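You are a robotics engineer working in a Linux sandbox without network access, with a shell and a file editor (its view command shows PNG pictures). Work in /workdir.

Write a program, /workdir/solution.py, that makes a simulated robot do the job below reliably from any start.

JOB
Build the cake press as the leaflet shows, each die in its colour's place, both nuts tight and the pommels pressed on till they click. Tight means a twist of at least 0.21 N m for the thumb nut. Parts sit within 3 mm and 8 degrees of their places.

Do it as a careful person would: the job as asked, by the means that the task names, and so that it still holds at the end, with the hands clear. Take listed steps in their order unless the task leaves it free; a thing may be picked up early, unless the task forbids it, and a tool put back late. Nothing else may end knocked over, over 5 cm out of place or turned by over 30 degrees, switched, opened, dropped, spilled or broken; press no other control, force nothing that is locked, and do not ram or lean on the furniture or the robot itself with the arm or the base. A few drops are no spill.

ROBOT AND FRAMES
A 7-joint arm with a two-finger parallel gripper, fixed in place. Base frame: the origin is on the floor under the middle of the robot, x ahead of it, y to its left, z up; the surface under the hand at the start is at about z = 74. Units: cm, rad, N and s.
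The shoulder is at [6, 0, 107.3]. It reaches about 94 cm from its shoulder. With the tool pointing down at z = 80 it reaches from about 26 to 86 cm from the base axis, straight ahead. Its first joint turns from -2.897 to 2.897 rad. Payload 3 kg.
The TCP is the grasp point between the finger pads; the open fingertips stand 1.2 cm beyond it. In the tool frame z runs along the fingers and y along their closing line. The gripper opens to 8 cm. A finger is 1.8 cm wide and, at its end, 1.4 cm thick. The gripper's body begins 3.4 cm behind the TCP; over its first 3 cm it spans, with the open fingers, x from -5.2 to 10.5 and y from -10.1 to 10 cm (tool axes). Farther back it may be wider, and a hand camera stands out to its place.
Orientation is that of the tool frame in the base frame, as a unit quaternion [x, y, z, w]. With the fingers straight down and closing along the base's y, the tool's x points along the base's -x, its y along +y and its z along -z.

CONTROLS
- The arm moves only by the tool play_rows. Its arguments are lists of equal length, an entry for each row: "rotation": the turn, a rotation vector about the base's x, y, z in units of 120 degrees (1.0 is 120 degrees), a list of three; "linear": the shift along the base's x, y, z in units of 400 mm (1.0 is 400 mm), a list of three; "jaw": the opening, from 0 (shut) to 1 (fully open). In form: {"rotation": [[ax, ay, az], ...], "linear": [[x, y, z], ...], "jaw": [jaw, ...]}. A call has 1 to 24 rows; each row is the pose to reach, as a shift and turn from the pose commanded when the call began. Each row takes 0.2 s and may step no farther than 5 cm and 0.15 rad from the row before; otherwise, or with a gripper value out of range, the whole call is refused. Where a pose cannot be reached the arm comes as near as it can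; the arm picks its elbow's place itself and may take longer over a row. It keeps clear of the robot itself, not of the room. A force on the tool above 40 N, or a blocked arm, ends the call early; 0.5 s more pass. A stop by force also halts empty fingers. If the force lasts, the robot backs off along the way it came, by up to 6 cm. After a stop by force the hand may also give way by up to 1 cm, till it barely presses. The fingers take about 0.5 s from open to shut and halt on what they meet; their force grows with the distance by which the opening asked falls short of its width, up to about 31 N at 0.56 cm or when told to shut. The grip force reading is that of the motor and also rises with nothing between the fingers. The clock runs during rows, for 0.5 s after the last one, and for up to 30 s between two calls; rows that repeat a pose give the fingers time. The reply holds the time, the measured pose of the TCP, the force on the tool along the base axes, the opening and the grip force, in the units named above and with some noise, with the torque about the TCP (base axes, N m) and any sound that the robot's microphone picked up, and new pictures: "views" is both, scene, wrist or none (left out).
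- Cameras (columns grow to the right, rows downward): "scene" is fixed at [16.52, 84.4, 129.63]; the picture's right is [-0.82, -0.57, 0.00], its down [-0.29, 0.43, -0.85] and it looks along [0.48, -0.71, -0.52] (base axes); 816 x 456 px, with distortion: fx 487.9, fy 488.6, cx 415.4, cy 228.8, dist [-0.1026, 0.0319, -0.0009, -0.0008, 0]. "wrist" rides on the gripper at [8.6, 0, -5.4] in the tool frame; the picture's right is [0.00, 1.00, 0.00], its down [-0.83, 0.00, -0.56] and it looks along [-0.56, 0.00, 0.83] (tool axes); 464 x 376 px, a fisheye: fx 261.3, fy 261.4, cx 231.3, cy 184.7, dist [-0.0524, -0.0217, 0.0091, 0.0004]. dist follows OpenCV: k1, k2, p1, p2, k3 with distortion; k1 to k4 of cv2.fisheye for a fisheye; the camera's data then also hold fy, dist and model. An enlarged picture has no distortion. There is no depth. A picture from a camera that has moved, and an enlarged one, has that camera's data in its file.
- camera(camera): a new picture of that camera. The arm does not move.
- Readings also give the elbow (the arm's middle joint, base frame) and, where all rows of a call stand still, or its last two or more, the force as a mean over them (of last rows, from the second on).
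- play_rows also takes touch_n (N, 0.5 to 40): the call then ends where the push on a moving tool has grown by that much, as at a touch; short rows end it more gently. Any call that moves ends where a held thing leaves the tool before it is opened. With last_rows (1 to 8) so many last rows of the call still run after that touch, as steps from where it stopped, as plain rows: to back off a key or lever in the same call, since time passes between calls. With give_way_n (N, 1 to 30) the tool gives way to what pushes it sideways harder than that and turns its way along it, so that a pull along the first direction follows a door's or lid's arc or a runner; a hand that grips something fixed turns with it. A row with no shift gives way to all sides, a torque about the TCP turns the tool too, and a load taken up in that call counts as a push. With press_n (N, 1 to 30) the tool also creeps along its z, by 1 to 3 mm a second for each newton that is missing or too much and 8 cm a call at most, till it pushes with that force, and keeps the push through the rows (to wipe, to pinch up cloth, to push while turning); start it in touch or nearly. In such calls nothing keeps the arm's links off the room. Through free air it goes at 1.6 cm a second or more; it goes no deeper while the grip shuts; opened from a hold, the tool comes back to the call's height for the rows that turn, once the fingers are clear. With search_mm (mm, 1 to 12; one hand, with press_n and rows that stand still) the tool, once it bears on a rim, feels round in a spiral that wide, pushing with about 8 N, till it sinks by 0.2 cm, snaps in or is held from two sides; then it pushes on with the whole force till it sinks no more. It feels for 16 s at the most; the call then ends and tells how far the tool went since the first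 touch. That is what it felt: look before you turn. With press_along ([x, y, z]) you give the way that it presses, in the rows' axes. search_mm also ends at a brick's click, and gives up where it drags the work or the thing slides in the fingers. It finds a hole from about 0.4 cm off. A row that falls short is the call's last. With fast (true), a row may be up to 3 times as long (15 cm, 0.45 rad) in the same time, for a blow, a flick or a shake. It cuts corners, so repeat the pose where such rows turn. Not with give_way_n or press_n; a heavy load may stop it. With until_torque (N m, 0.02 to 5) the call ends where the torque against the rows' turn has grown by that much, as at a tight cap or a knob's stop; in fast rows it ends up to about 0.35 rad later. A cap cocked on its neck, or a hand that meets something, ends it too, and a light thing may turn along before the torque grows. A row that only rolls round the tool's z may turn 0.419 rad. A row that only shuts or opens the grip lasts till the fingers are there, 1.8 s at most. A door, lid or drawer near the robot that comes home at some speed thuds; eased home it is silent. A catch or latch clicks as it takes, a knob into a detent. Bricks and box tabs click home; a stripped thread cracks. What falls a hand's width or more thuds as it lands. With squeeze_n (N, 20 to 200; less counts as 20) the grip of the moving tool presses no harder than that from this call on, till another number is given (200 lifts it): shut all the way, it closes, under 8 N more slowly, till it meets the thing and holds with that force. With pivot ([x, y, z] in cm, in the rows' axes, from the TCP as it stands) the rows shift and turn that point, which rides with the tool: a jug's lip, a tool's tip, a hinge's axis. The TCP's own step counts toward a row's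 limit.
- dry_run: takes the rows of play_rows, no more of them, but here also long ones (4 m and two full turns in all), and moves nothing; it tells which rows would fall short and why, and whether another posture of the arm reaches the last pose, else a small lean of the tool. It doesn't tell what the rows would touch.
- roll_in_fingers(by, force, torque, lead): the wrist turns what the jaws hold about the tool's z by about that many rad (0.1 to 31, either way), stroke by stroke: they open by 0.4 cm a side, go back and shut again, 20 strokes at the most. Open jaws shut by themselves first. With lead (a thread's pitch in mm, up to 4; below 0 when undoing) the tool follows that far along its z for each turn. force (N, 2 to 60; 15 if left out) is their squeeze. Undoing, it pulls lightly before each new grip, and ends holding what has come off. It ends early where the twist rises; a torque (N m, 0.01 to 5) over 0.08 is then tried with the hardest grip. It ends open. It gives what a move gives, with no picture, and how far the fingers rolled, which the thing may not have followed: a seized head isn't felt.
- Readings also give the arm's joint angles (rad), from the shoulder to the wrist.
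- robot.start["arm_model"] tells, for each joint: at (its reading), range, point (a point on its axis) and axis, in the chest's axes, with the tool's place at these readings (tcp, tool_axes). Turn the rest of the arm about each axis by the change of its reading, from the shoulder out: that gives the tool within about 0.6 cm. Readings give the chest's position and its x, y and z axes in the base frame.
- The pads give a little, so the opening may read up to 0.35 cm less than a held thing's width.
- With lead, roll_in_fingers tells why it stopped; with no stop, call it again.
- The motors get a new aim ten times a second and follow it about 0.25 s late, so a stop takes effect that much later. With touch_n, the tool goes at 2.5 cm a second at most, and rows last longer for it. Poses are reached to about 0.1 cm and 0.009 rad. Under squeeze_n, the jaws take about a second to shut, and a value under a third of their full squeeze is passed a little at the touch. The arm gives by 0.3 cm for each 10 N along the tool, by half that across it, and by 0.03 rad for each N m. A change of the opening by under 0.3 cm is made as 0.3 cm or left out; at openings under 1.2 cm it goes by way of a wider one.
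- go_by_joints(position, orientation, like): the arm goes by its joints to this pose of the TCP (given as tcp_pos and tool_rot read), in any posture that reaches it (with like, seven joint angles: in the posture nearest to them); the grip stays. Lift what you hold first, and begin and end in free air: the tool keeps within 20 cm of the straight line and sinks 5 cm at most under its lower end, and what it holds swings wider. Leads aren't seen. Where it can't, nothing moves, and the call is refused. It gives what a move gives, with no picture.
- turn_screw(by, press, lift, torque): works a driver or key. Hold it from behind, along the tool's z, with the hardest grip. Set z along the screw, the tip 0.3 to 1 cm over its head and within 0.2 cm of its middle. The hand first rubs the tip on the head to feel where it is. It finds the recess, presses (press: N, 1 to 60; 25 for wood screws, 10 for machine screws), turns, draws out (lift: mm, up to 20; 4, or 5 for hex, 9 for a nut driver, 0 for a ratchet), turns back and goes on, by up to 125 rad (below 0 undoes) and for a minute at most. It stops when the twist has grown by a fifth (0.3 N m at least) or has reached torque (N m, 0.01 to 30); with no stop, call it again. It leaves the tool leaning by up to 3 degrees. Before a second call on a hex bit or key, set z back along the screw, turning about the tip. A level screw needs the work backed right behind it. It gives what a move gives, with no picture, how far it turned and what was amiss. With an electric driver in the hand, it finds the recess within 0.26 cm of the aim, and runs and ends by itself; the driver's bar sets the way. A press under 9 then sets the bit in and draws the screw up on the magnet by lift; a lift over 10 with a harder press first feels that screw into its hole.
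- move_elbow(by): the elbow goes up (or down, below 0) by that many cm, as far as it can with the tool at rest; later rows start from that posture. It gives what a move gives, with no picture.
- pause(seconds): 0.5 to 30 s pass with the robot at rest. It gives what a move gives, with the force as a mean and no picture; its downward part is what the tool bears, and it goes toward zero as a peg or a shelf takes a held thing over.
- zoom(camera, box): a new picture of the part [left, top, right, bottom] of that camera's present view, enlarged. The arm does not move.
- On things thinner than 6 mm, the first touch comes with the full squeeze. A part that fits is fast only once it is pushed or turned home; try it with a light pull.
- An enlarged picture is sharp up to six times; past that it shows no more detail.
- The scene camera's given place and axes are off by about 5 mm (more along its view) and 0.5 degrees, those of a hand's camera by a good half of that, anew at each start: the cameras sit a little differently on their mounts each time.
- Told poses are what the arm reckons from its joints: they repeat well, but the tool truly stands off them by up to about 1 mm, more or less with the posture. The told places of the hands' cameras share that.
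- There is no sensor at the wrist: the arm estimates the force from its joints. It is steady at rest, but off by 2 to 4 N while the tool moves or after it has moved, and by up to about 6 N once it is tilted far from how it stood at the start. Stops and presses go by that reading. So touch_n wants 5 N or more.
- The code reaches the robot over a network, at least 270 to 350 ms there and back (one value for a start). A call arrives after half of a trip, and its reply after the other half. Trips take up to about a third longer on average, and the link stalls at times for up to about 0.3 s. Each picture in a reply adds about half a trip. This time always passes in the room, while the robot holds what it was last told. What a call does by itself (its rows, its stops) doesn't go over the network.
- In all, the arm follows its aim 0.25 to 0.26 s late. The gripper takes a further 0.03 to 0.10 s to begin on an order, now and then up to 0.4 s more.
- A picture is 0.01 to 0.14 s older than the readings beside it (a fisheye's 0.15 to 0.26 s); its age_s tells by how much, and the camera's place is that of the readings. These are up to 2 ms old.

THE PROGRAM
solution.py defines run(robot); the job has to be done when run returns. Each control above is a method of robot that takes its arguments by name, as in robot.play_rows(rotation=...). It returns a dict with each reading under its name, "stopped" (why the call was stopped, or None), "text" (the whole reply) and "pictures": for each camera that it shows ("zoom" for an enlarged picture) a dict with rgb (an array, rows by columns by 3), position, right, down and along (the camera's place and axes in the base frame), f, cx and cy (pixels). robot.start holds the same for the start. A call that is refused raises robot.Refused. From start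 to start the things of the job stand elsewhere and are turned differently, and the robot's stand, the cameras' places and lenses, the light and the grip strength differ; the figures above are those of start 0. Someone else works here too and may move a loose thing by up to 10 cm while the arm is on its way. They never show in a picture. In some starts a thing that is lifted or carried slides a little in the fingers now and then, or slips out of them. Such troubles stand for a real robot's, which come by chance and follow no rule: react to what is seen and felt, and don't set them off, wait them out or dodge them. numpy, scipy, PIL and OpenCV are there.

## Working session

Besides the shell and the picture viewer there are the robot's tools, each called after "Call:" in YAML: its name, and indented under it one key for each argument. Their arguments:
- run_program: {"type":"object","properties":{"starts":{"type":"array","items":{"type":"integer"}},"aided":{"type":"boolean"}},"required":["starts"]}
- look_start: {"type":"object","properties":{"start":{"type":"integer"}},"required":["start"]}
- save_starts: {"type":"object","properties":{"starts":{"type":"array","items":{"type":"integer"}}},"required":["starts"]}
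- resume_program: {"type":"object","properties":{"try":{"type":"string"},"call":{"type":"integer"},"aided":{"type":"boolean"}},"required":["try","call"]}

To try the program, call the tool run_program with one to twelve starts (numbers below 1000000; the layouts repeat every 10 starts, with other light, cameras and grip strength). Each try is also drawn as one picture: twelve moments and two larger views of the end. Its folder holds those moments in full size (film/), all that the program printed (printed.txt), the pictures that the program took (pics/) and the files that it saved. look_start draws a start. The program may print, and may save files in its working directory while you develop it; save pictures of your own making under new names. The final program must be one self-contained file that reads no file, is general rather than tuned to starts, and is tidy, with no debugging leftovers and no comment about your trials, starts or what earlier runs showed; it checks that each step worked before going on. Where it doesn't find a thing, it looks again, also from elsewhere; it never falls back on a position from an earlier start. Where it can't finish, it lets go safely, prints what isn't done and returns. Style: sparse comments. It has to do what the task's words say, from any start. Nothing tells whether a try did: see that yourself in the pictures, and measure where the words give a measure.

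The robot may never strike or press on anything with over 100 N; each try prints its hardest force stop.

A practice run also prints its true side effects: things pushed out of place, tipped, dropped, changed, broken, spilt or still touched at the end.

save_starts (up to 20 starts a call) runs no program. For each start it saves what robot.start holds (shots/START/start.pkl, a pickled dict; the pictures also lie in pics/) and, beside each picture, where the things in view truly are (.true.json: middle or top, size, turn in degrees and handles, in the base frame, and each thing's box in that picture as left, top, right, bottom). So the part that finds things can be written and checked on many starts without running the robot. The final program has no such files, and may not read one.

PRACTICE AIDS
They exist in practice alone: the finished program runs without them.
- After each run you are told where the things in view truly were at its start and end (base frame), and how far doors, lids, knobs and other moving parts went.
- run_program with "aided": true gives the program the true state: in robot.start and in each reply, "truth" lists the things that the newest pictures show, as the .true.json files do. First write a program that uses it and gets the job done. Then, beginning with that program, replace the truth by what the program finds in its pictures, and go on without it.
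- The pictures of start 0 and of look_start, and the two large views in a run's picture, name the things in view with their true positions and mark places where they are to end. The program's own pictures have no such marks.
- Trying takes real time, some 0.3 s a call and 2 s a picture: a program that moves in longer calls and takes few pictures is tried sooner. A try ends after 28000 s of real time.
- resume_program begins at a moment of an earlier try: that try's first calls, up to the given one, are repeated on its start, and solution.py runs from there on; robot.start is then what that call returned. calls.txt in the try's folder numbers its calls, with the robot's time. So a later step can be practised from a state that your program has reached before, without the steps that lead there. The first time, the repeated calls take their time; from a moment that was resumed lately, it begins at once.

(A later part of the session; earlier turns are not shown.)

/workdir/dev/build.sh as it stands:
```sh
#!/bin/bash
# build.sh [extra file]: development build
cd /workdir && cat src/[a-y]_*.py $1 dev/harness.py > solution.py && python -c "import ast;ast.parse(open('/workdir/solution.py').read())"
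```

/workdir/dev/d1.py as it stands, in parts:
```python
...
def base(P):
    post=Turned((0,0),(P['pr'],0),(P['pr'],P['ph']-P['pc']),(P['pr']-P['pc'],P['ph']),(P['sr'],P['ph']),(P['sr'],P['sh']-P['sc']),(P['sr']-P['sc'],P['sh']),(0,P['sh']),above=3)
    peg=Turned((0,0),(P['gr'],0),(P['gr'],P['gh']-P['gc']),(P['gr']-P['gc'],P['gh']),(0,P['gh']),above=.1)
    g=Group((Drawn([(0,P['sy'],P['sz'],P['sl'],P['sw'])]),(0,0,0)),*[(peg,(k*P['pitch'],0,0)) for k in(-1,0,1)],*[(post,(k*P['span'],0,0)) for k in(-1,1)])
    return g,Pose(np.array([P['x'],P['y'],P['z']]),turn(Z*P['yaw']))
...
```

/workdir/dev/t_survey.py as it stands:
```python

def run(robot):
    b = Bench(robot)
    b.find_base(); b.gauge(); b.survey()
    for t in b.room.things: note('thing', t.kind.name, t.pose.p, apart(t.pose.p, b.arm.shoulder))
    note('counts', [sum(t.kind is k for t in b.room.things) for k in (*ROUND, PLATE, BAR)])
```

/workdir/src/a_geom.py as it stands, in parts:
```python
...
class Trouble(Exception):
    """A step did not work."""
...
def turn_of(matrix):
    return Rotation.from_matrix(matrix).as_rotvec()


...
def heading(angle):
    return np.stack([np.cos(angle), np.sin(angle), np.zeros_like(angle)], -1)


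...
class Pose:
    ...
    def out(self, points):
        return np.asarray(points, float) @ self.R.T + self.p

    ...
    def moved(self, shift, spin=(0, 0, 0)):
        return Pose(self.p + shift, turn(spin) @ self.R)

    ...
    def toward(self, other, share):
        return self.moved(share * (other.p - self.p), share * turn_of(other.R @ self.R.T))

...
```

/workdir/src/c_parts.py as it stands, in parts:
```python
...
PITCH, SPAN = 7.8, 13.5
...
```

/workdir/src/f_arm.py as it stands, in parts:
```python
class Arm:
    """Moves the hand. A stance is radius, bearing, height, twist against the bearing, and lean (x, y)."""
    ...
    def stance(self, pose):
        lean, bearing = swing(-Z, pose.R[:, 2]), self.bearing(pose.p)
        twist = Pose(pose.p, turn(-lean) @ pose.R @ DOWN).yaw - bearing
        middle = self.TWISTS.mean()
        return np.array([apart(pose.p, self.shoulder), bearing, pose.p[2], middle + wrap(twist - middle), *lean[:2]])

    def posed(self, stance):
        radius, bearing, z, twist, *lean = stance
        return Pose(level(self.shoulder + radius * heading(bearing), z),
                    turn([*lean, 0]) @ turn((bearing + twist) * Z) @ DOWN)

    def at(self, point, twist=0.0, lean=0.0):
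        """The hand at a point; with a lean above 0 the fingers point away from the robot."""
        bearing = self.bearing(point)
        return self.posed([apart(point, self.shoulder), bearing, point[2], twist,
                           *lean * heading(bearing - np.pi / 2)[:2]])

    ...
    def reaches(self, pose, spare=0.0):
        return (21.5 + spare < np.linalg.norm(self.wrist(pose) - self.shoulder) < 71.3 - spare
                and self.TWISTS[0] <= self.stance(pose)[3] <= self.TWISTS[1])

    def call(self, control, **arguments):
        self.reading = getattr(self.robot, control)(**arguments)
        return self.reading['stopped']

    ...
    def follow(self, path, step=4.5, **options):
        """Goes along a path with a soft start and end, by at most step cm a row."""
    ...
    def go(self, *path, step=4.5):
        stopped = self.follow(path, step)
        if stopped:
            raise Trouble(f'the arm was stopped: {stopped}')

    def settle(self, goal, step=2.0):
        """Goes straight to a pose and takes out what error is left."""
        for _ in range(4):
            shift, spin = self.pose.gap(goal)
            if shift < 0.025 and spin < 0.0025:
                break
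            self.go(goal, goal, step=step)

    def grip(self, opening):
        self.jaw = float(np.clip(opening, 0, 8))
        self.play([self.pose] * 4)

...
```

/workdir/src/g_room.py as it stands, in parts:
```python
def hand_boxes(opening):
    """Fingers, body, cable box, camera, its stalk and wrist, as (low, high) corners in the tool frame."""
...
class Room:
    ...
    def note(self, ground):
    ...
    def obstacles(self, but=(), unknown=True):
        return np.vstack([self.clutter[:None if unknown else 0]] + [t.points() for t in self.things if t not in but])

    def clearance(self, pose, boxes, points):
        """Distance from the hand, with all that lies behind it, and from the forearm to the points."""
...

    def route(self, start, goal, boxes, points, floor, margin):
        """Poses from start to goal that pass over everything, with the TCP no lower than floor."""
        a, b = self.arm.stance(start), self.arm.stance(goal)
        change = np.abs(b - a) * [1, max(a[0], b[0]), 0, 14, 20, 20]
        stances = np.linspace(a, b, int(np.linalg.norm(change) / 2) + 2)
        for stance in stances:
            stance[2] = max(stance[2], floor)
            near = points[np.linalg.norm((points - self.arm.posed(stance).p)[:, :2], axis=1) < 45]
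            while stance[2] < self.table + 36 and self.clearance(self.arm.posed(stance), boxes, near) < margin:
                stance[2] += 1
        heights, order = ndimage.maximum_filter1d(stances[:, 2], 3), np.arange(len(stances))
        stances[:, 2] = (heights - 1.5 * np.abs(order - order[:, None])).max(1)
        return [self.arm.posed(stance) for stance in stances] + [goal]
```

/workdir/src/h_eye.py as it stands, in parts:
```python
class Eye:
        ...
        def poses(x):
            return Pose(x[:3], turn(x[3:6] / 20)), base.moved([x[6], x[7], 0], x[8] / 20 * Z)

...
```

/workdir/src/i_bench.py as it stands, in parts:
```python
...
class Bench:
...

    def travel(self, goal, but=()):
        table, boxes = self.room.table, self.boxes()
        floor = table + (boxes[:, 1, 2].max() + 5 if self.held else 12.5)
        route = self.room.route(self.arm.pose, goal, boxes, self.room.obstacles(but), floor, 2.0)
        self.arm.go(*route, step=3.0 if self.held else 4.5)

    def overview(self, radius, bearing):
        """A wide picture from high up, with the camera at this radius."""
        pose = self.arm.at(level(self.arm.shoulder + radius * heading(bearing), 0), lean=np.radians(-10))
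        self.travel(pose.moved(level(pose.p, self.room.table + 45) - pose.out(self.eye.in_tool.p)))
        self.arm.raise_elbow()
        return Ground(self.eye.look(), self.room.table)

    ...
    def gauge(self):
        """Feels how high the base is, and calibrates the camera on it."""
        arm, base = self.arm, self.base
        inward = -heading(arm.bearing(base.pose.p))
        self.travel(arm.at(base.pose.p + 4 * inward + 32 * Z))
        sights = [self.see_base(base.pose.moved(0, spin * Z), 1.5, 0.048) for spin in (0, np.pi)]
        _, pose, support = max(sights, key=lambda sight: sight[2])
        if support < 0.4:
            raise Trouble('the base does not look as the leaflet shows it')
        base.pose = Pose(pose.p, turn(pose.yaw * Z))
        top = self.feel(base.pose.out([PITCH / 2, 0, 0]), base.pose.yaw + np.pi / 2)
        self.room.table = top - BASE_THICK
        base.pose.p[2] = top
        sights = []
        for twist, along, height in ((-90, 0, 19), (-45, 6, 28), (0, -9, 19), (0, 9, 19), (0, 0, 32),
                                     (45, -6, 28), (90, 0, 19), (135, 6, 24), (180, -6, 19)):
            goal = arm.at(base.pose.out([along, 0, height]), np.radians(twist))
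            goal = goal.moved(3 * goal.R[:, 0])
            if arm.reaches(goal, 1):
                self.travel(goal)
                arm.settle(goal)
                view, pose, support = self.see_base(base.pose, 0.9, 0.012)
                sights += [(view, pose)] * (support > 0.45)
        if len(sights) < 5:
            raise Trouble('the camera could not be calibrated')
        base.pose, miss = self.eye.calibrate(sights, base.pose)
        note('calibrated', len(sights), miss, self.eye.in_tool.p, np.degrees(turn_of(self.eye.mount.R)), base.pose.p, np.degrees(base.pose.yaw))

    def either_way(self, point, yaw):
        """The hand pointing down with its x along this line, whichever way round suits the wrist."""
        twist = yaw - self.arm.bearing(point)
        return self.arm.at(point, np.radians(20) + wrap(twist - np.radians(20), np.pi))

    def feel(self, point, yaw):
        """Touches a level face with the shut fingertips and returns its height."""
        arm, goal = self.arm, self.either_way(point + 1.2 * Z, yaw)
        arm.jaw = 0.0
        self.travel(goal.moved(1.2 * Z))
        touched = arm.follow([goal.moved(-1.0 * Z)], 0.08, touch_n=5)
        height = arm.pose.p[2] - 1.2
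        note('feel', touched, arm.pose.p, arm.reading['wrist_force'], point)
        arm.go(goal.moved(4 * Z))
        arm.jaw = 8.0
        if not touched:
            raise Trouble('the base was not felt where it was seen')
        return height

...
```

View /workdir/runs/007_start0/film.png

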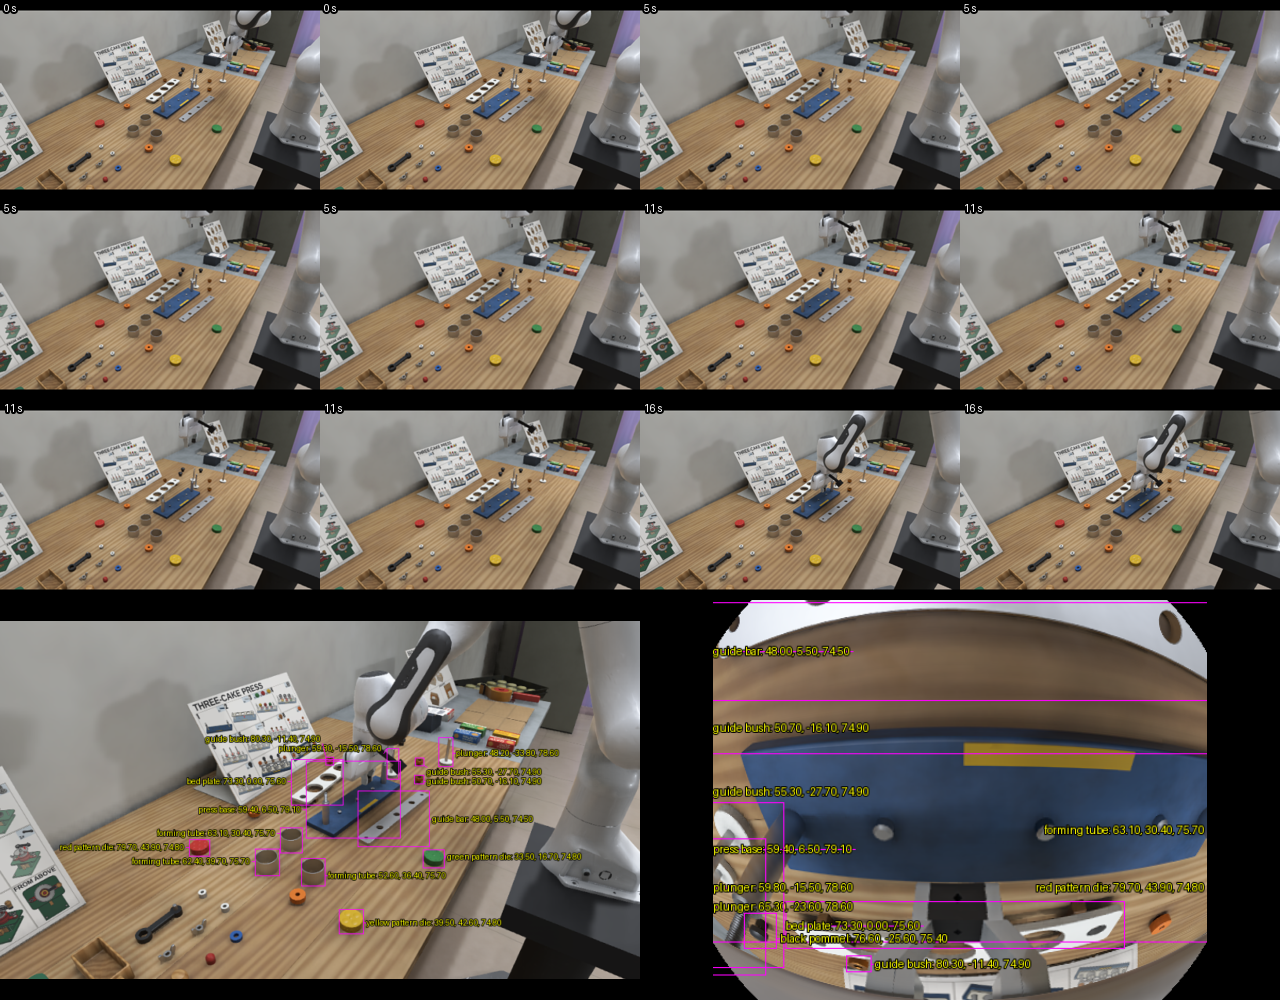

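```bash
cd /workdir && python - <<'E'
s=open('src/g_room.py').read()
s=s.replace('''    def route(self''','''    def best(self, choices, boxes, but=()):
        """Of (pose, cost) choices, the one in reach that leaves the hand most room; None if none is safe."""
        known, unknown, scored = self.obstacles(but, False), self.clutter, []
        corners = np.array([corner for box in boxes for corner in itertools.product(*box.T)])
        for pose, cost in choices:
            if self.arm.reaches(pose):
                lowest = pose.out(corners)[:, 2].min()
                room = self.clearance(pose, boxes, known[known[:, 2] > lowest - 0.03])
                if room > 0.15 and lowest > self.table + 0.08:
                    doubt = min(self.clearance(pose, boxes, unknown), 3)
                    scored.append((2 * np.sqrt(min(room, 1.8)) + np.sqrt(doubt) - cost, pose))
        return max(scored, key=lambda s: s[0])[1] if scored else None

    def lifted(self, pose, boxes, points, margin):
        """The pose, raised until it is this far from the points."""
        points = points[np.linalg.norm((points - pose.p)[:, :2], axis=1) < 45]
        while pose.p[2] < self.table + 36 and self.clearance(pose, boxes, points) < margin:
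            pose = pose.moved(Z)
        return pose

    def route(self''')
s=s.replace('''            near = points[np.linalg.norm((points - self.arm.posed(stance).p)[:, :2], axis=1) < 45]
            while stance[2] < self.table + 36 and self.clearance(self.arm.posed(stance), boxes, near) < margin:
                stance[2] += 1
''','''            stance[2] = self.lifted(self.arm.posed(stance), boxes, points, margin).p[2]
''').replace("for stance in stances] + [goal]","for stance in stances]").replace("Poses from start to goal that","Poses from above start to above goal that")
open('src/g_room.py','w').write(s)
s=open('src/f_arm.py').read()
s=s.replace('''    def settle(self''','''    def creep(self, goal):
        """Goes slowly, and no further than to a touch."""
        if self.follow([goal], 0.5, touch_n=8):
            raise Trouble('the hand met something on its way')

    def settle(self''')
open('src/f_arm.py','w').write(s)
s=open('src/i_bench.py').read()
i=s.index('    def travel('); j=s.index('    def overview')
s=s[:i]+'''    def travel(self, goal):
        """Goes over everything to the goal; what is left of the way down near things is felt."""
        table, boxes, points = self.room.table, self.boxes(max(self.arm.opening, self.arm.jaw)), self.room.obstacles()
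        floor = table + (boxes[:, 1, 2].max() + 5 if self.held else 12.5)
        route = self.room.route(self.arm.pose, goal, boxes, points, floor, 2.0)
        near = self.room.lifted(goal.moved(max(floor - goal.p[2], 0) * Z), boxes, points, 2.0)
        self.arm.go(*route, near, step=3.0 if self.held else 4.5)
        if near.p[2] > goal.p[2] + 0.01:
            self.arm.creep(goal)

    def all_round(self, point, lean=0.0):
        """Choices of the hand's turn at a point, the middling ones first."""
        return [(self.arm.at(point, twist, lean), 0.1 * abs(twist - 0.3) + 0.2 * (twist > 2.9))
                for twist in np.radians(np.arange(-100, 191, 5))]

'''+s[j:]
i=s.index('    def either_way('); j=s.index('        touched = arm.follow')
s=s[:i]+'''    def feel(self, point):
        """Touches a level face with the shut fingertips and returns its height."""
        arm = self.arm
        goal = self.room.best(self.all_round(point + 1.4 * Z), hand_boxes(0))
        arm.grip(0)
        self.travel(goal.moved(0.8 * Z))
'''+s[j:]
s=s.replace("self.feel(base.pose.out([PITCH / 2, 0, 0]), base.pose.yaw + np.pi / 2)","self.feel(base.pose.out([0, 2.5, 0]))")
open('src/i_bench.py','w').write(s)
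E
dev/build.sh dev/t_survey.py
```

```text
(no output)
```

Call:
run_program:
  starts: [0]

```text
start 0: the program ran to its end; ended at 163 s after 109 calls; force stops 0; side effects: none; picture: runs/008_start0/film.png
truly, at the start (base frame, cm): press base middle [59.4, 6.5, 79.1], turned -95.0 degrees; bed plate middle [73.3, 0.0, 75.6], turned -87.0 degrees; guide bar middle [48.0, 5.5, 74.5], turned 83.0 degrees; yellow pattern die middle [39.5, 42.6, 74.8], turned 155.0 degrees; forming tube middle [52.6, 36.4, 75.7], turned -101.0 degrees; plunger middle [65.3, -23.6, 78.6], turned 165.0 degrees; guide bush middle [55.3, -27.7, 74.9], turned -119.0 degrees; red pattern die middle [79.7, 43.9, 74.8], turned 19.0 degrees; forming tube middle [63.1, 30.4, 75.7], turned 12.0 degrees; plunger middle [59.8, -15.5, 78.6], turned 20.0 degrees; guide bush middle [80.3, -11.4, 74.9], turned -107.0 degrees; green pattern die middle [33.5, 16.7, 74.8], turned -57.0 degrees; forming tube middle [62.4, 39.7, 75.7], turned 26.0 degrees; plunger middle [48.2, -33.8, 78.6], turned 166.0 degrees; guide bush middle [50.7, -16.1, 74.9], turned -150.0 degrees; black pommel middle [76.6, -25.6, 75.4], turned -15.0 degrees
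truly, at the end (base frame, cm): press base middle [59.4, 6.5, 79.1], turned -95.0 degrees; bed plate middle [73.3, 0.0, 75.6], turned -87.0 degrees; guide bar middle [48.0, 5.5, 74.5], turned 83.0 degrees; yellow pattern die middle [39.5, 42.6, 74.8], turned 155.0 degrees; forming tube middle [52.6, 36.4, 75.7], turned -101.0 degrees; plunger middle [65.3, -23.6, 78.6], turned 165.0 degrees; guide bush middle [55.3, -27.7, 74.9], turned -119.0 degrees; red pattern die middle [79.7, 43.9, 74.8], turned 19.0 degrees; forming tube middle [63.1, 30.4, 75.7], turned 12.0 degrees; plunger middle [59.8, -15.5, 78.6], turned 20.0 degrees; guide bush middle [80.3, -11.4, 74.9], turned -107.0 degrees; green pattern die middle [33.5, 16.7, 74.8], turned -57.0 degrees; forming tube middle [62.4, 39.7, 75.7], turned 26.0 degrees; plunger middle [48.2, -33.8, 78.6], turned 166.0 degrees; guide bush middle [50.7, -16.1, 74.9], turned -150.0 degrees; black pommel middle [76.6, -25.6, 75.4], turned -15.0 degrees
```

```bash
cd /workdir/runs/008_start0 && cut -c1-200 log.txt; grep -v zoom raw.txt | cut -c1-170 | sed -n 5,34p
```

```text
#13 feel stopped in row 20: the force on the tool changed by as much as was asked; the commanded pose now lies on the row's line, as far along as the tool got [61.76 6.08 76.8] [1.1 0.8 2.5] [61.732 6
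#68 calibrated 9 0.027 [8.512 0.001 -5.02] [0.041 0.244 -0.157] [59.337 6.623 75.6] -94.669
#73 inspect [48.149 -33.681 74] [[plunger 0.928]]
#74 inspect [65.22 -23.296 74] [[plunger 0.935]]
#75 inspect [59.814 -15.33 74] [[plunger 0.928]]
#76 inspect [50.422 -15.954 74] [[bush 0.769] [thumb nut 0.31]]
#77 inspect [55.149 -27.355 74] [[bush 0.799] [thumb nut 0.317]]
#80 inspect [33.214 16.843 74] [[green die 0.897]]
#81 inspect [62.719 30.225 74] [[tube 0.779]]
#82 inspect [62.048 39.485 74] [[tube 0.902]]
#86 inspect [39.157 42.481 74] [[yellow die 0.827]]
#87 inspect [50.826 43.39 74] [[thumb nut 0.75]]
#88 inspect [52.059 36.401 74] [[tube 0.864]]
#95 inspect [78.887 26.25 74] [[thumb nut 0.755]]
#96 inspect [79.255 44.166 74] [[red die 0.752]]
#97 inspect [67.104 65.744 74] [[pommel 0.423]]
#100 inspect [80.137 -10.99 74] [[bush 0.784] [thumb nut 0.359]]
#104 inspect [76.459 -25.197 74] [[pommel 0.842]]
#105 inspect [67.368 -39.523 74] [[pommel 0.895]]
#106 inspect [79.213 -33.462 74] [[pommel 0.908]]
#109 thing base [59.337 6.623 75.6] 53.749
#109 thing plunger [48.147 -33.658 73.981] 53.925
#109 thing plunger [65.217 -23.365 73.952] 63.652
#109 thing plunger [59.751 -15.289 73.972] 55.878
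#109 thing bush [50.572 -15.957 74.009] 47.336
#109 thing bush [55.258 -27.453 73.999] 56.382
#109 thing guide bar [47.696 5.517 74] 42.062
#109 thing green die [33.259 16.825 73.936] 32.044
#109 thing tube [62.792 30.473 73.975] 64.46
#109 thing tube [62.107 39.766 73.987] 68.782
#109 thing yellow die [39.292 42.549 73.935] 54.042
#109 thing thumb nut [50.914 43.405 73.955] 62.474
#109 thing tube [52.341 36.452 73.933] 58.972
#109 thing thumb nut [79.019 26.235 73.955] 77.596
#109 thing red die [79.432 44.135 73.954] 85.685
#109 thing bed plate [73.163 0.427 75.2] 67.165
#109 thing bush [80.218 -11.083 74.011] 75.038
#109 thing pommel [76.555 -25.298 73.955] 74.947
#109 thing pommel [67.396 -39.628 73.955] 73.064
#109 thing pommel [79.184 -33.55 73.954] 80.499
#109 counts [1 1 1 3 3 3 2 3 1 1]
#109 end 170.174 8.638
#7 play_rows 5 {} 11 [55.23 5.86 107.56] [0.2 -0.2 1] 8 0 [0.127 -0.157 -0.009 2.238 -0.007 1.059 0.003] None
#10 play_rows 4 {} 14.8 [55.23 5.89 107.57] [0.1 -0.2 1.2] 0 21.6 [0.129 -0.155 -0.007 2.236 -0.007 1.061 0.003] None
#11 play_rows 8 {} 17.2 [61.77 6.2 86.55] [0.7 0 0.8] 0 22.3 [0.122 0.353 -0.012 2.185 0.009 0.602 -0.267] None
#12 play_rows 17 {'touch_n': 8} 21.5 [61.72 6.09 78.07] [-0.1 1.1 0.8] 0 22.3 [0.117 0.546 -0.007 2.159 0.012 0.435 -0.271] None
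#13 play_rows 23 {'touch_n': 5} 26.2 [61.76 6.08 76.8] [1.1 0.8 2.5] 0 22.2 [0.113 0.579 -0.003 2.142 0.014 0.424 -0.274] stopped in row 20: the force on the tool changed
#14 play_rows 3 {} 27.7 [61.69 6.12 81.2] [-0.3 1.3 0.5] 0 22.7 [0.113 0.471 -0.003 2.171 0.01 0.503 -0.271] None
#15 play_rows 17 {} 32 [58.91 9.43 94.67] [0.2 0.2 0.3] 7.98 0 [0.415 0.141 -0.241 2.241 0.044 0.768 1.593] None
#16 play_rows 3 {} 33.5 [58.86 9.26 94.58] [0.2 0.4 0.5] 7.98 0 [0.41 0.141 -0.241 2.246 0.061 0.759 1.583] None
#17 play_rows 3 {} 34.9 [58.87 9.3 94.58] [0.5 0.6 0.8] 7.98 0 [0.415 0.143 -0.241 2.243 0.044 0.764 1.597] None
#18 play_rows 3 {} 36.3 [58.89 9.33 94.55] [0.4 0.2 1.6] 7.98 0 [0.414 0.141 -0.239 2.246 0.047 0.756 1.588] None
#19 play_rows 3 {} 37.8 [58.88 9.33 94.66] [0.7 0.6 1.1] 7.98 0 [0.414 0.14 -0.241 2.246 0.047 0.759 1.588] None
#21 play_rows 8 {} 40.9 [56.58 2.52 103.61] [-0.1 0.4 0.5] 7.98 0 [0.342 -0.087 -0.288 2.262 -0.033 0.963 0.859] None
#22 play_rows 3 {} 42.4 [56.64 2.46 103.59] [-0.8 0.1 0.4] 7.98 0 [0.342 -0.084 -0.288 2.26 -0.033 0.963 0.85] None
#23 play_rows 3 {} 43.8 [56.56 2.53 103.59] [-0.6 0 0.3] 7.98 0.2 [0.342 -0.086 -0.288 2.262 -0.033 0.963 0.852] None
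#24 play_rows 3 {} 45.2 [56.59 2.48 103.6] [-0.3 0.2 0.4] 7.98 0 [0.342 -0.082 -0.29 2.257 -0.023 0.969 0.841] None
#25 play_rows 3 {} 46.7 [56.59 2.5 103.6] [-0.2 -0.2 -0.4] 7.98 0.2 [0.342 -0.086 -0.288 2.26 -0.033 0.963 0.85] None
#27 play_rows 11 {} 50.4 [57.09 14.49 94.64] [-0.1 0.1 1] 7.98 0.1 [0.436 0.12 -0.162 2.269 0.031 0.749 -0.017] None
#28 play_rows 3 {} 51.8 [57.16 14.52 94.53] [-0.3 -0.1 0.6] 7.98 0 [0.438 0.127 -0.162 2.26 0.028 0.759 -0.014] None
#29 play_rows 3 {} 53.2 [57.09 14.48 94.65] [0.4 0 0.1] 7.98 0 [0.436 0.124 -0.161 2.264 0.028 0.761 -0.023] None
#30 play_rows 3 {} 54.7 [57.19 14.54 94.54] [0.5 0.1 0.2] 7.98 0.1 [0.436 0.124 -0.161 2.267 0.031 0.747 -0.026] None
#31 play_rows 3 {} 56.1 [57.07 14.47 94.64] [-0.4 0.4 0.1] 7.98 0 [0.436 0.12 -0.161 2.271 0.031 0.749 -0.024] None
#33 play_rows 6 {} 58.8 [55.48 -2.55 94.59] [0.3 0.5 1.6] 7.98 0.1 [0.26 0.031 -0.311 2.389 0.014 0.723 -0.01] None
#34 play_rows 3 {} 60.3 [55.52 -2.39 94.61] [0.9 -0.1 0.7] 7.98 0.1 [0.262 0.031 -0.309 2.388 0.01 0.726 -0.005] None
#35 play_rows 3 {} 61.7 [55.47 -2.53 94.61] [1.1 0.3 0.9] 7.98 0 [0.26 0.031 -0.311 2.388 0.01 0.726 -0.009] None
#36 play_rows 3 {} 63.1 [55.42 -2.46 94.63] [0.9 -0.4 0] 7.98 0.1 [0.26 0.026 -0.311 2.396 0.017 0.716 -0.012] None
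#37 play_rows 3 {} 64.6 [55.57 -2.47 94.55] [0.6 -0.3 0.4] 7.98 0 [0.26 0.035 -0.309 2.386 0.012 0.726 -0.007] None
#39 play_rows 6 {} 67.2 [56.27 5.98 107.65] [0.6 0.5 1] 7.98 0 [0.333 -0.129 -0.208 2.203 -0.031 1.065 0.026] None
#40 play_rows 3 {} 68.7 [56.25 6 107.56] [0.2 0.7 0.8] 7.98 0 [0.333 -0.129 -0.206 2.204 -0.033 1.061 0.026] None
#41 play_rows 3 {} 70.2 [56.26 6 107.56] [0.3 0.6 0.7] 7.98 0.1 [0.333 -0.127 -0.209 2.201 -0.023 1.066 0.01] None
#42 play_rows 3 {} 71.6 [56.25 5.98 107.67] [0.9 0.5 0.1] 7.98 0 [0.333 -0.131 -0.206 2.203 -0.033 1.065 0.026] None
```

```bash
cd /workdir && cat > dev/t_fine.py <<'E'

def run(robot):
    arm = Arm(robot)
    aim = [Pose(arm.pose.p.copy(), arm.pose.R.copy())]
    def play(poses, **k):
        here = aim[0]
        arm.call('play_rows', linear=[((r.p - here.p) / 40).tolist() for r in poses], rotation=[(turn_of(r.R @ here.R.T) / np.radians(120)).tolist() for r in poses], jaw=[1] * len(poses), **k)
        aim[0] = poses[-1]
    def line(goal, n, hold=0, **k): play([aim[0].toward(goal, (i + 1) / n) for i in range(n)] + [goal] * hold, **k)
    def err(): return np.round((arm.pose.p - aim[0].p) * 10, 1), np.round(turn_of(arm.pose.R @ aim[0].R.T) * 1000)
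    g = arm.at(np.array([45, 6, 100.]), 1.0)
    line(g, 14); note('after fast', *err())
    for i in range(5): arm.call('pause', seconds=0.5 + i); note('pause', *err())
    for i in range(4): line(g, 1); note('still row', *err())
    for i in range(3): line(g, 8); note('still rows 8', *err())
    for i in range(8): line(aim[0].moved(0.03 * X), 1); note('step x .3mm', *err())
    for i in range(6): line(aim[0].moved(-0.03 * Y), 1, 3); note('step y .3mm hold', *err())
    for i in range(8): line(aim[0].moved(-0.5 * Z), 5); note('down 5mm', *err())
    for i in range(4): line(aim[0].moved(-0.5 * Z), 5, touch_n=8); note('down 5mm touch', *err())
    for i in range(6): line(aim[0].moved(3 * heading(i * 1.3)), 3, 2); note('3cm', *err())
    for i in range(6): line(aim[0].moved(0, 0.004 * Z), 1, 1); note('yaw 4mrad', *err())
E
dev/build.sh dev/t_fine.py
```

```text
(no output)
```

Call:
run_program:
  starts: [0]

```text
start 0: the program ran to its end; ended at 91 s after 51 calls; force stops 0; side effects: none; picture: runs/009_start0/film.png
truly, at the start (base frame, cm): press base middle [59.4, 6.5, 79.1], turned -95.0 degrees; bed plate middle [73.3, 0.0, 75.6], turned -87.0 degrees; guide bar middle [48.0, 5.5, 74.5], turned 83.0 degrees; yellow pattern die middle [39.5, 42.6, 74.8], turned 155.0 degrees; forming tube middle [52.6, 36.4, 75.7], turned -101.0 degrees; plunger middle [65.3, -23.6, 78.6], turned 165.0 degrees; guide bush middle [55.3, -27.7, 74.9], turned -119.0 degrees; red pattern die middle [79.7, 43.9, 74.8], turned 19.0 degrees; forming tube middle [63.1, 30.4, 75.7], turned 12.0 degrees; plunger middle [59.8, -15.5, 78.6], turned 20.0 degrees; guide bush middle [80.3, -11.4, 74.9], turned -107.0 degrees; green pattern die middle [33.5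, 16.7, 74.8], turned -57.0 degrees; forming tube middle [62.4, 39.7, 75.7], turned 26.0 degrees; plunger middle [48.2, -33.8, 78.6], turned 166.0 degrees; guide bush middle [50.7, -16.1, 74.9], turned -150.0 degrees; black pommel middle [76.6, -25.6, 75.4], turned -15.0 degrees
truly, at the end (base frame, cm): press base middle [59.4, 6.5, 79.1], turned -95.0 degrees; bed plate middle [73.3, 0.0, 75.6], turned -87.0 degrees; guide bar middle [48.0, 5.5, 74.5], turned 83.0 degrees; yellow pattern die middle [39.5, 42.6, 74.8], turned 155.0 degrees; forming tube middle [52.6, 36.4, 75.7], turned -101.0 degrees; plunger middle [65.3, -23.6, 78.6], turned 165.0 degrees; guide bush middle [55.3, -27.7, 74.9], turned -119.0 degrees; red pattern die middle [79.7, 43.9, 74.8], turned 19.0 degrees; forming tube middle [63.1, 30.4, 75.7], turned 12.0 degrees; plunger middle [59.8, -15.5, 78.6], turned 20.0 degrees; guide bush middle [80.3, -11.4, 74.9], turned -107.0 degrees; green pattern die middle [33.5, 16.7, 74.8], turned -57.0 degrees; forming tube middle [62.4, 39.7, 75.7], turned 26.0 degrees; plunger middle [48.2, -33.8, 78.6], turned 166.0 degrees; guide bush middle [50.7, -16.1, 74.9], turned -150.0 degrees; black pommel middle [76.6, -25.6, 75.4], turned -15.0 degrees
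```

```bash
cd /workdir/runs/009_start0 && paste <(cut -c1-70 log.txt) <(sed 's/.*\(\[[^]]*\]\) None/\1/' raw.txt)
```

```text
#1 after fast [-0.3 0.4 0.2] [1 -4 -1]	[0.325 -0.377 -0.175 2.66 -0.084 0.852 -0.934]
#2 pause [-0.1 0.1 -0.1] [2 -3 -5]	[0.325 -0.375 -0.175 2.66 -0.084 0.85 -0.934]
#3 pause [-0.1 0.1 -0.1] [2 -3 -5]	[0.325 -0.375 -0.175 2.66 -0.084 0.85 -0.934]
#4 pause [-0.1 0.1 -0.1] [2 -3 -5]	[0.325 -0.375 -0.175 2.66 -0.084 0.85 -0.934]
#5 pause [-0.1 0.1 -0.1] [2 -3 -5]	[0.325 -0.375 -0.175 2.66 -0.084 0.85 -0.934]
#6 pause [-0.1 0.1 -0.1] [2 -3 -5]	[0.325 -0.375 -0.175 2.66 -0.084 0.85 -0.934]
#7 still row [-0.1 0.1 -0.1] [2 -3 -5]	[0.325 -0.375 -0.175 2.66 -0.084 0.85 -0.934]
#8 still row [-0.1 0.1 -0.1] [2 -3 -5]	[0.325 -0.375 -0.175 2.66 -0.084 0.85 -0.934]
#9 still row [-0.1 0.1 -0.1] [2 -3 -5]	[0.325 -0.375 -0.175 2.66 -0.084 0.85 -0.934]
#10 still row [-0.1 0.1 -0.1] [2 -3 -5]	[0.325 -0.375 -0.175 2.66 -0.084 0.85 -0.934]
#11 still rows 8 [-0.1 0.1 -0.1] [2 -3 -5]	[0.325 -0.375 -0.175 2.66 -0.084 0.85 -0.934]
#12 still rows 8 [-0.1 0.1 -0.1] [2 -3 -5]	[0.325 -0.375 -0.175 2.66 -0.084 0.85 -0.934]
#13 still rows 8 [-0.1 0.1 -0.1] [2 -3 -5]	[0.325 -0.375 -0.175 2.66 -0.084 0.85 -0.934]
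#14 step x .3mm [-0.4 0.1 -0.1] [2 -3 -5]	[0.325 -0.375 -0.175 2.66 -0.084 0.85 -0.934]
#15 step x .3mm [-0.7 0.1 -0.1] [2 -3 -5]	[0.325 -0.375 -0.175 2.66 -0.084 0.85 -0.934]
#16 step x .3mm [-0.2 0.6 -0.2] [2 -3 -5]	[0.325 -0.372 -0.175 2.656 -0.082 0.85 -0.932]
#17 step x .3mm [-0.5 0.6 -0.2] [2 -3 -5]	[0.325 -0.374 -0.175 2.656 -0.082 0.85 -0.932]
#18 step x .3mm [-0 -0.2 -0.1] [2 -3 -5]	[0.325 -0.372 -0.176 2.656 -0.082 0.85 -0.934]
#19 step x .3mm [-0.4 -0.2 -0.2] [2 -3 -5]	[0.325 -0.372 -0.176 2.656 -0.082 0.85 -0.934]
#20 step x .3mm [0.2 0.1 -0.1] [2 -3 -5]	[0.325 -0.368 -0.176 2.653 -0.082 0.85 -0.934]
#21 step x .3mm [-0.2 0.1 -0.2] [2 -3 -5]	[0.325 -0.368 -0.176 2.653 -0.082 0.85 -0.934]
#22 step y .3mm hold [-0.2 0.4 -0.2] [2 -3 -5]	[0.325 -0.368 -0.176 2.653 -0.082 0.85 -0.934]
#23 step y .3mm hold [0.3 -0.1 -0.2] [2 -3 -5]	[0.325 -0.367 -0.176 2.651 -0.082 0.85 -0.935]
#24 step y .3mm hold [0.3 0.2 -0.1] [2 -3 -5]	[0.325 -0.367 -0.176 2.651 -0.082 0.85 -0.935]
#25 step y .3mm hold [-0.6 0.2 -0.2] [2 -3 -5]	[0.323 -0.37 -0.178 2.655 -0.084 0.85 -0.937]
#26 step y .3mm hold [-0.6 0.5 -0.3] [2 -3 -5]	[0.323 -0.37 -0.178 2.655 -0.084 0.85 -0.937]
#27 step y .3mm hold [-0 -0.3 -0.1] [2 -3 -5]	[0.323 -0.368 -0.178 2.653 -0.084 0.85 -0.939]
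#28 down 5mm [0.1 -0.1 -0.3] [2 -3 -5]	[0.323 -0.36 -0.18 2.66 -0.082 0.834 -0.939]
#29 down 5mm [-0 0.1 0.6] [2 -3 -5]	[0.323 -0.351 -0.182 2.665 -0.082 0.82 -0.939]
#30 down 5mm [0.4 0.1 0.2] [2 -3 -5]	[0.323 -0.339 -0.182 2.67 -0.082 0.803 -0.941]
#31 down 5mm [0.1 -0.1 -0.1] [2 -3 -5]	[0.323 -0.33 -0.183 2.677 -0.08 0.787 -0.942]
#32 down 5mm [0.2 -0.1 -0.2] [2 -3 -5]	[0.325 -0.318 -0.183 2.683 -0.08 0.771 -0.942]
#33 down 5mm [0.3 0.1 0.1] [2 -3 -5]	[0.325 -0.307 -0.185 2.686 -0.079 0.756 -0.944]
#34 down 5mm [0.5 0.1 0.2] [2 -3 -5]	[0.325 -0.297 -0.187 2.691 -0.077 0.74 -0.944]
#35 down 5mm [0.4 -0.1 -0.2] [2 -3 -5]	[0.326 -0.284 -0.187 2.697 -0.077 0.723 -0.946]
#36 down 5mm touch [0.4 0.1 0.2] [2 -3 -5]	[0.326 -0.272 -0.188 2.7 -0.075 0.707 -0.948]
#37 down 5mm touch [0.2 0 0] [2 -3 -5]	[0.326 -0.262 -0.188 2.705 -0.073 0.691 -0.949]
#38 down 5mm touch [0.1 0 -0.3] [2 -3 -5]	[0.326 -0.248 -0.19 2.71 -0.072 0.674 -0.951]
#39 down 5mm touch [0.1 1 0] [2 -3 -5]	[0.328 -0.236 -0.19 2.714 -0.07 0.658 -0.949]
#40 3cm [-0.2 0 -0.5] [2 -3 -5]	[0.333 -0.148 -0.201 2.623 -0.045 0.661 -0.979]
#41 3cm [-0.1 0.4 -0.4] [2 -3 -5]	[0.363 -0.112 -0.166 2.583 -0.026 0.667 -0.929]
#42 3cm [0.1 0.2 0.1] [2 -3 -3]	[0.379 -0.173 -0.134 2.649 -0.035 0.66 -0.874]
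#43 3cm [-0.1 -0 -0.3] [2 -3 -5]	[0.354 -0.251 -0.152 2.73 -0.059 0.656 -0.895]
#44 3cm [-0.1 0.1 -0.1] [2 -3 -5]	[0.323 -0.225 -0.194 2.702 -0.068 0.658 -0.962]
#45 3cm [-0.3 0.1 -0.1] [2 -3 -5]	[0.335 -0.138 -0.195 2.609 -0.04 0.665 -0.976]
#46 yaw 4mrad [-0.3 0.1 0] [2 -3 2]	[0.335 -0.138 -0.195 2.609 -0.04 0.665 -0.984]
#47 yaw 4mrad [-0.3 0.1 0] [2 -3 -3]	[0.335 -0.138 -0.195 2.609 -0.04 0.665 -0.984]
#48 yaw 4mrad [-0.3 0.1 0] [2 -3 1]	[0.337 -0.138 -0.197 2.609 -0.04 0.665 -0.993]
#49 yaw 4mrad [-0.3 0.1 0] [2 -3 -3]	[0.337 -0.138 -0.197 2.609 -0.04 0.665 -0.993]
#50 yaw 4mrad [-0.3 0.1 0] [2 -3 2]	[0.337 -0.138 -0.197 2.609 -0.04 0.665 -1.002]
#51 yaw 4mrad [-0.3 0.1 0] [2 -3 -2]	[0.337 -0.138 -0.197 2.609 -0.04 0.665 -1.002]
#51 end 72.956 0.466	
```

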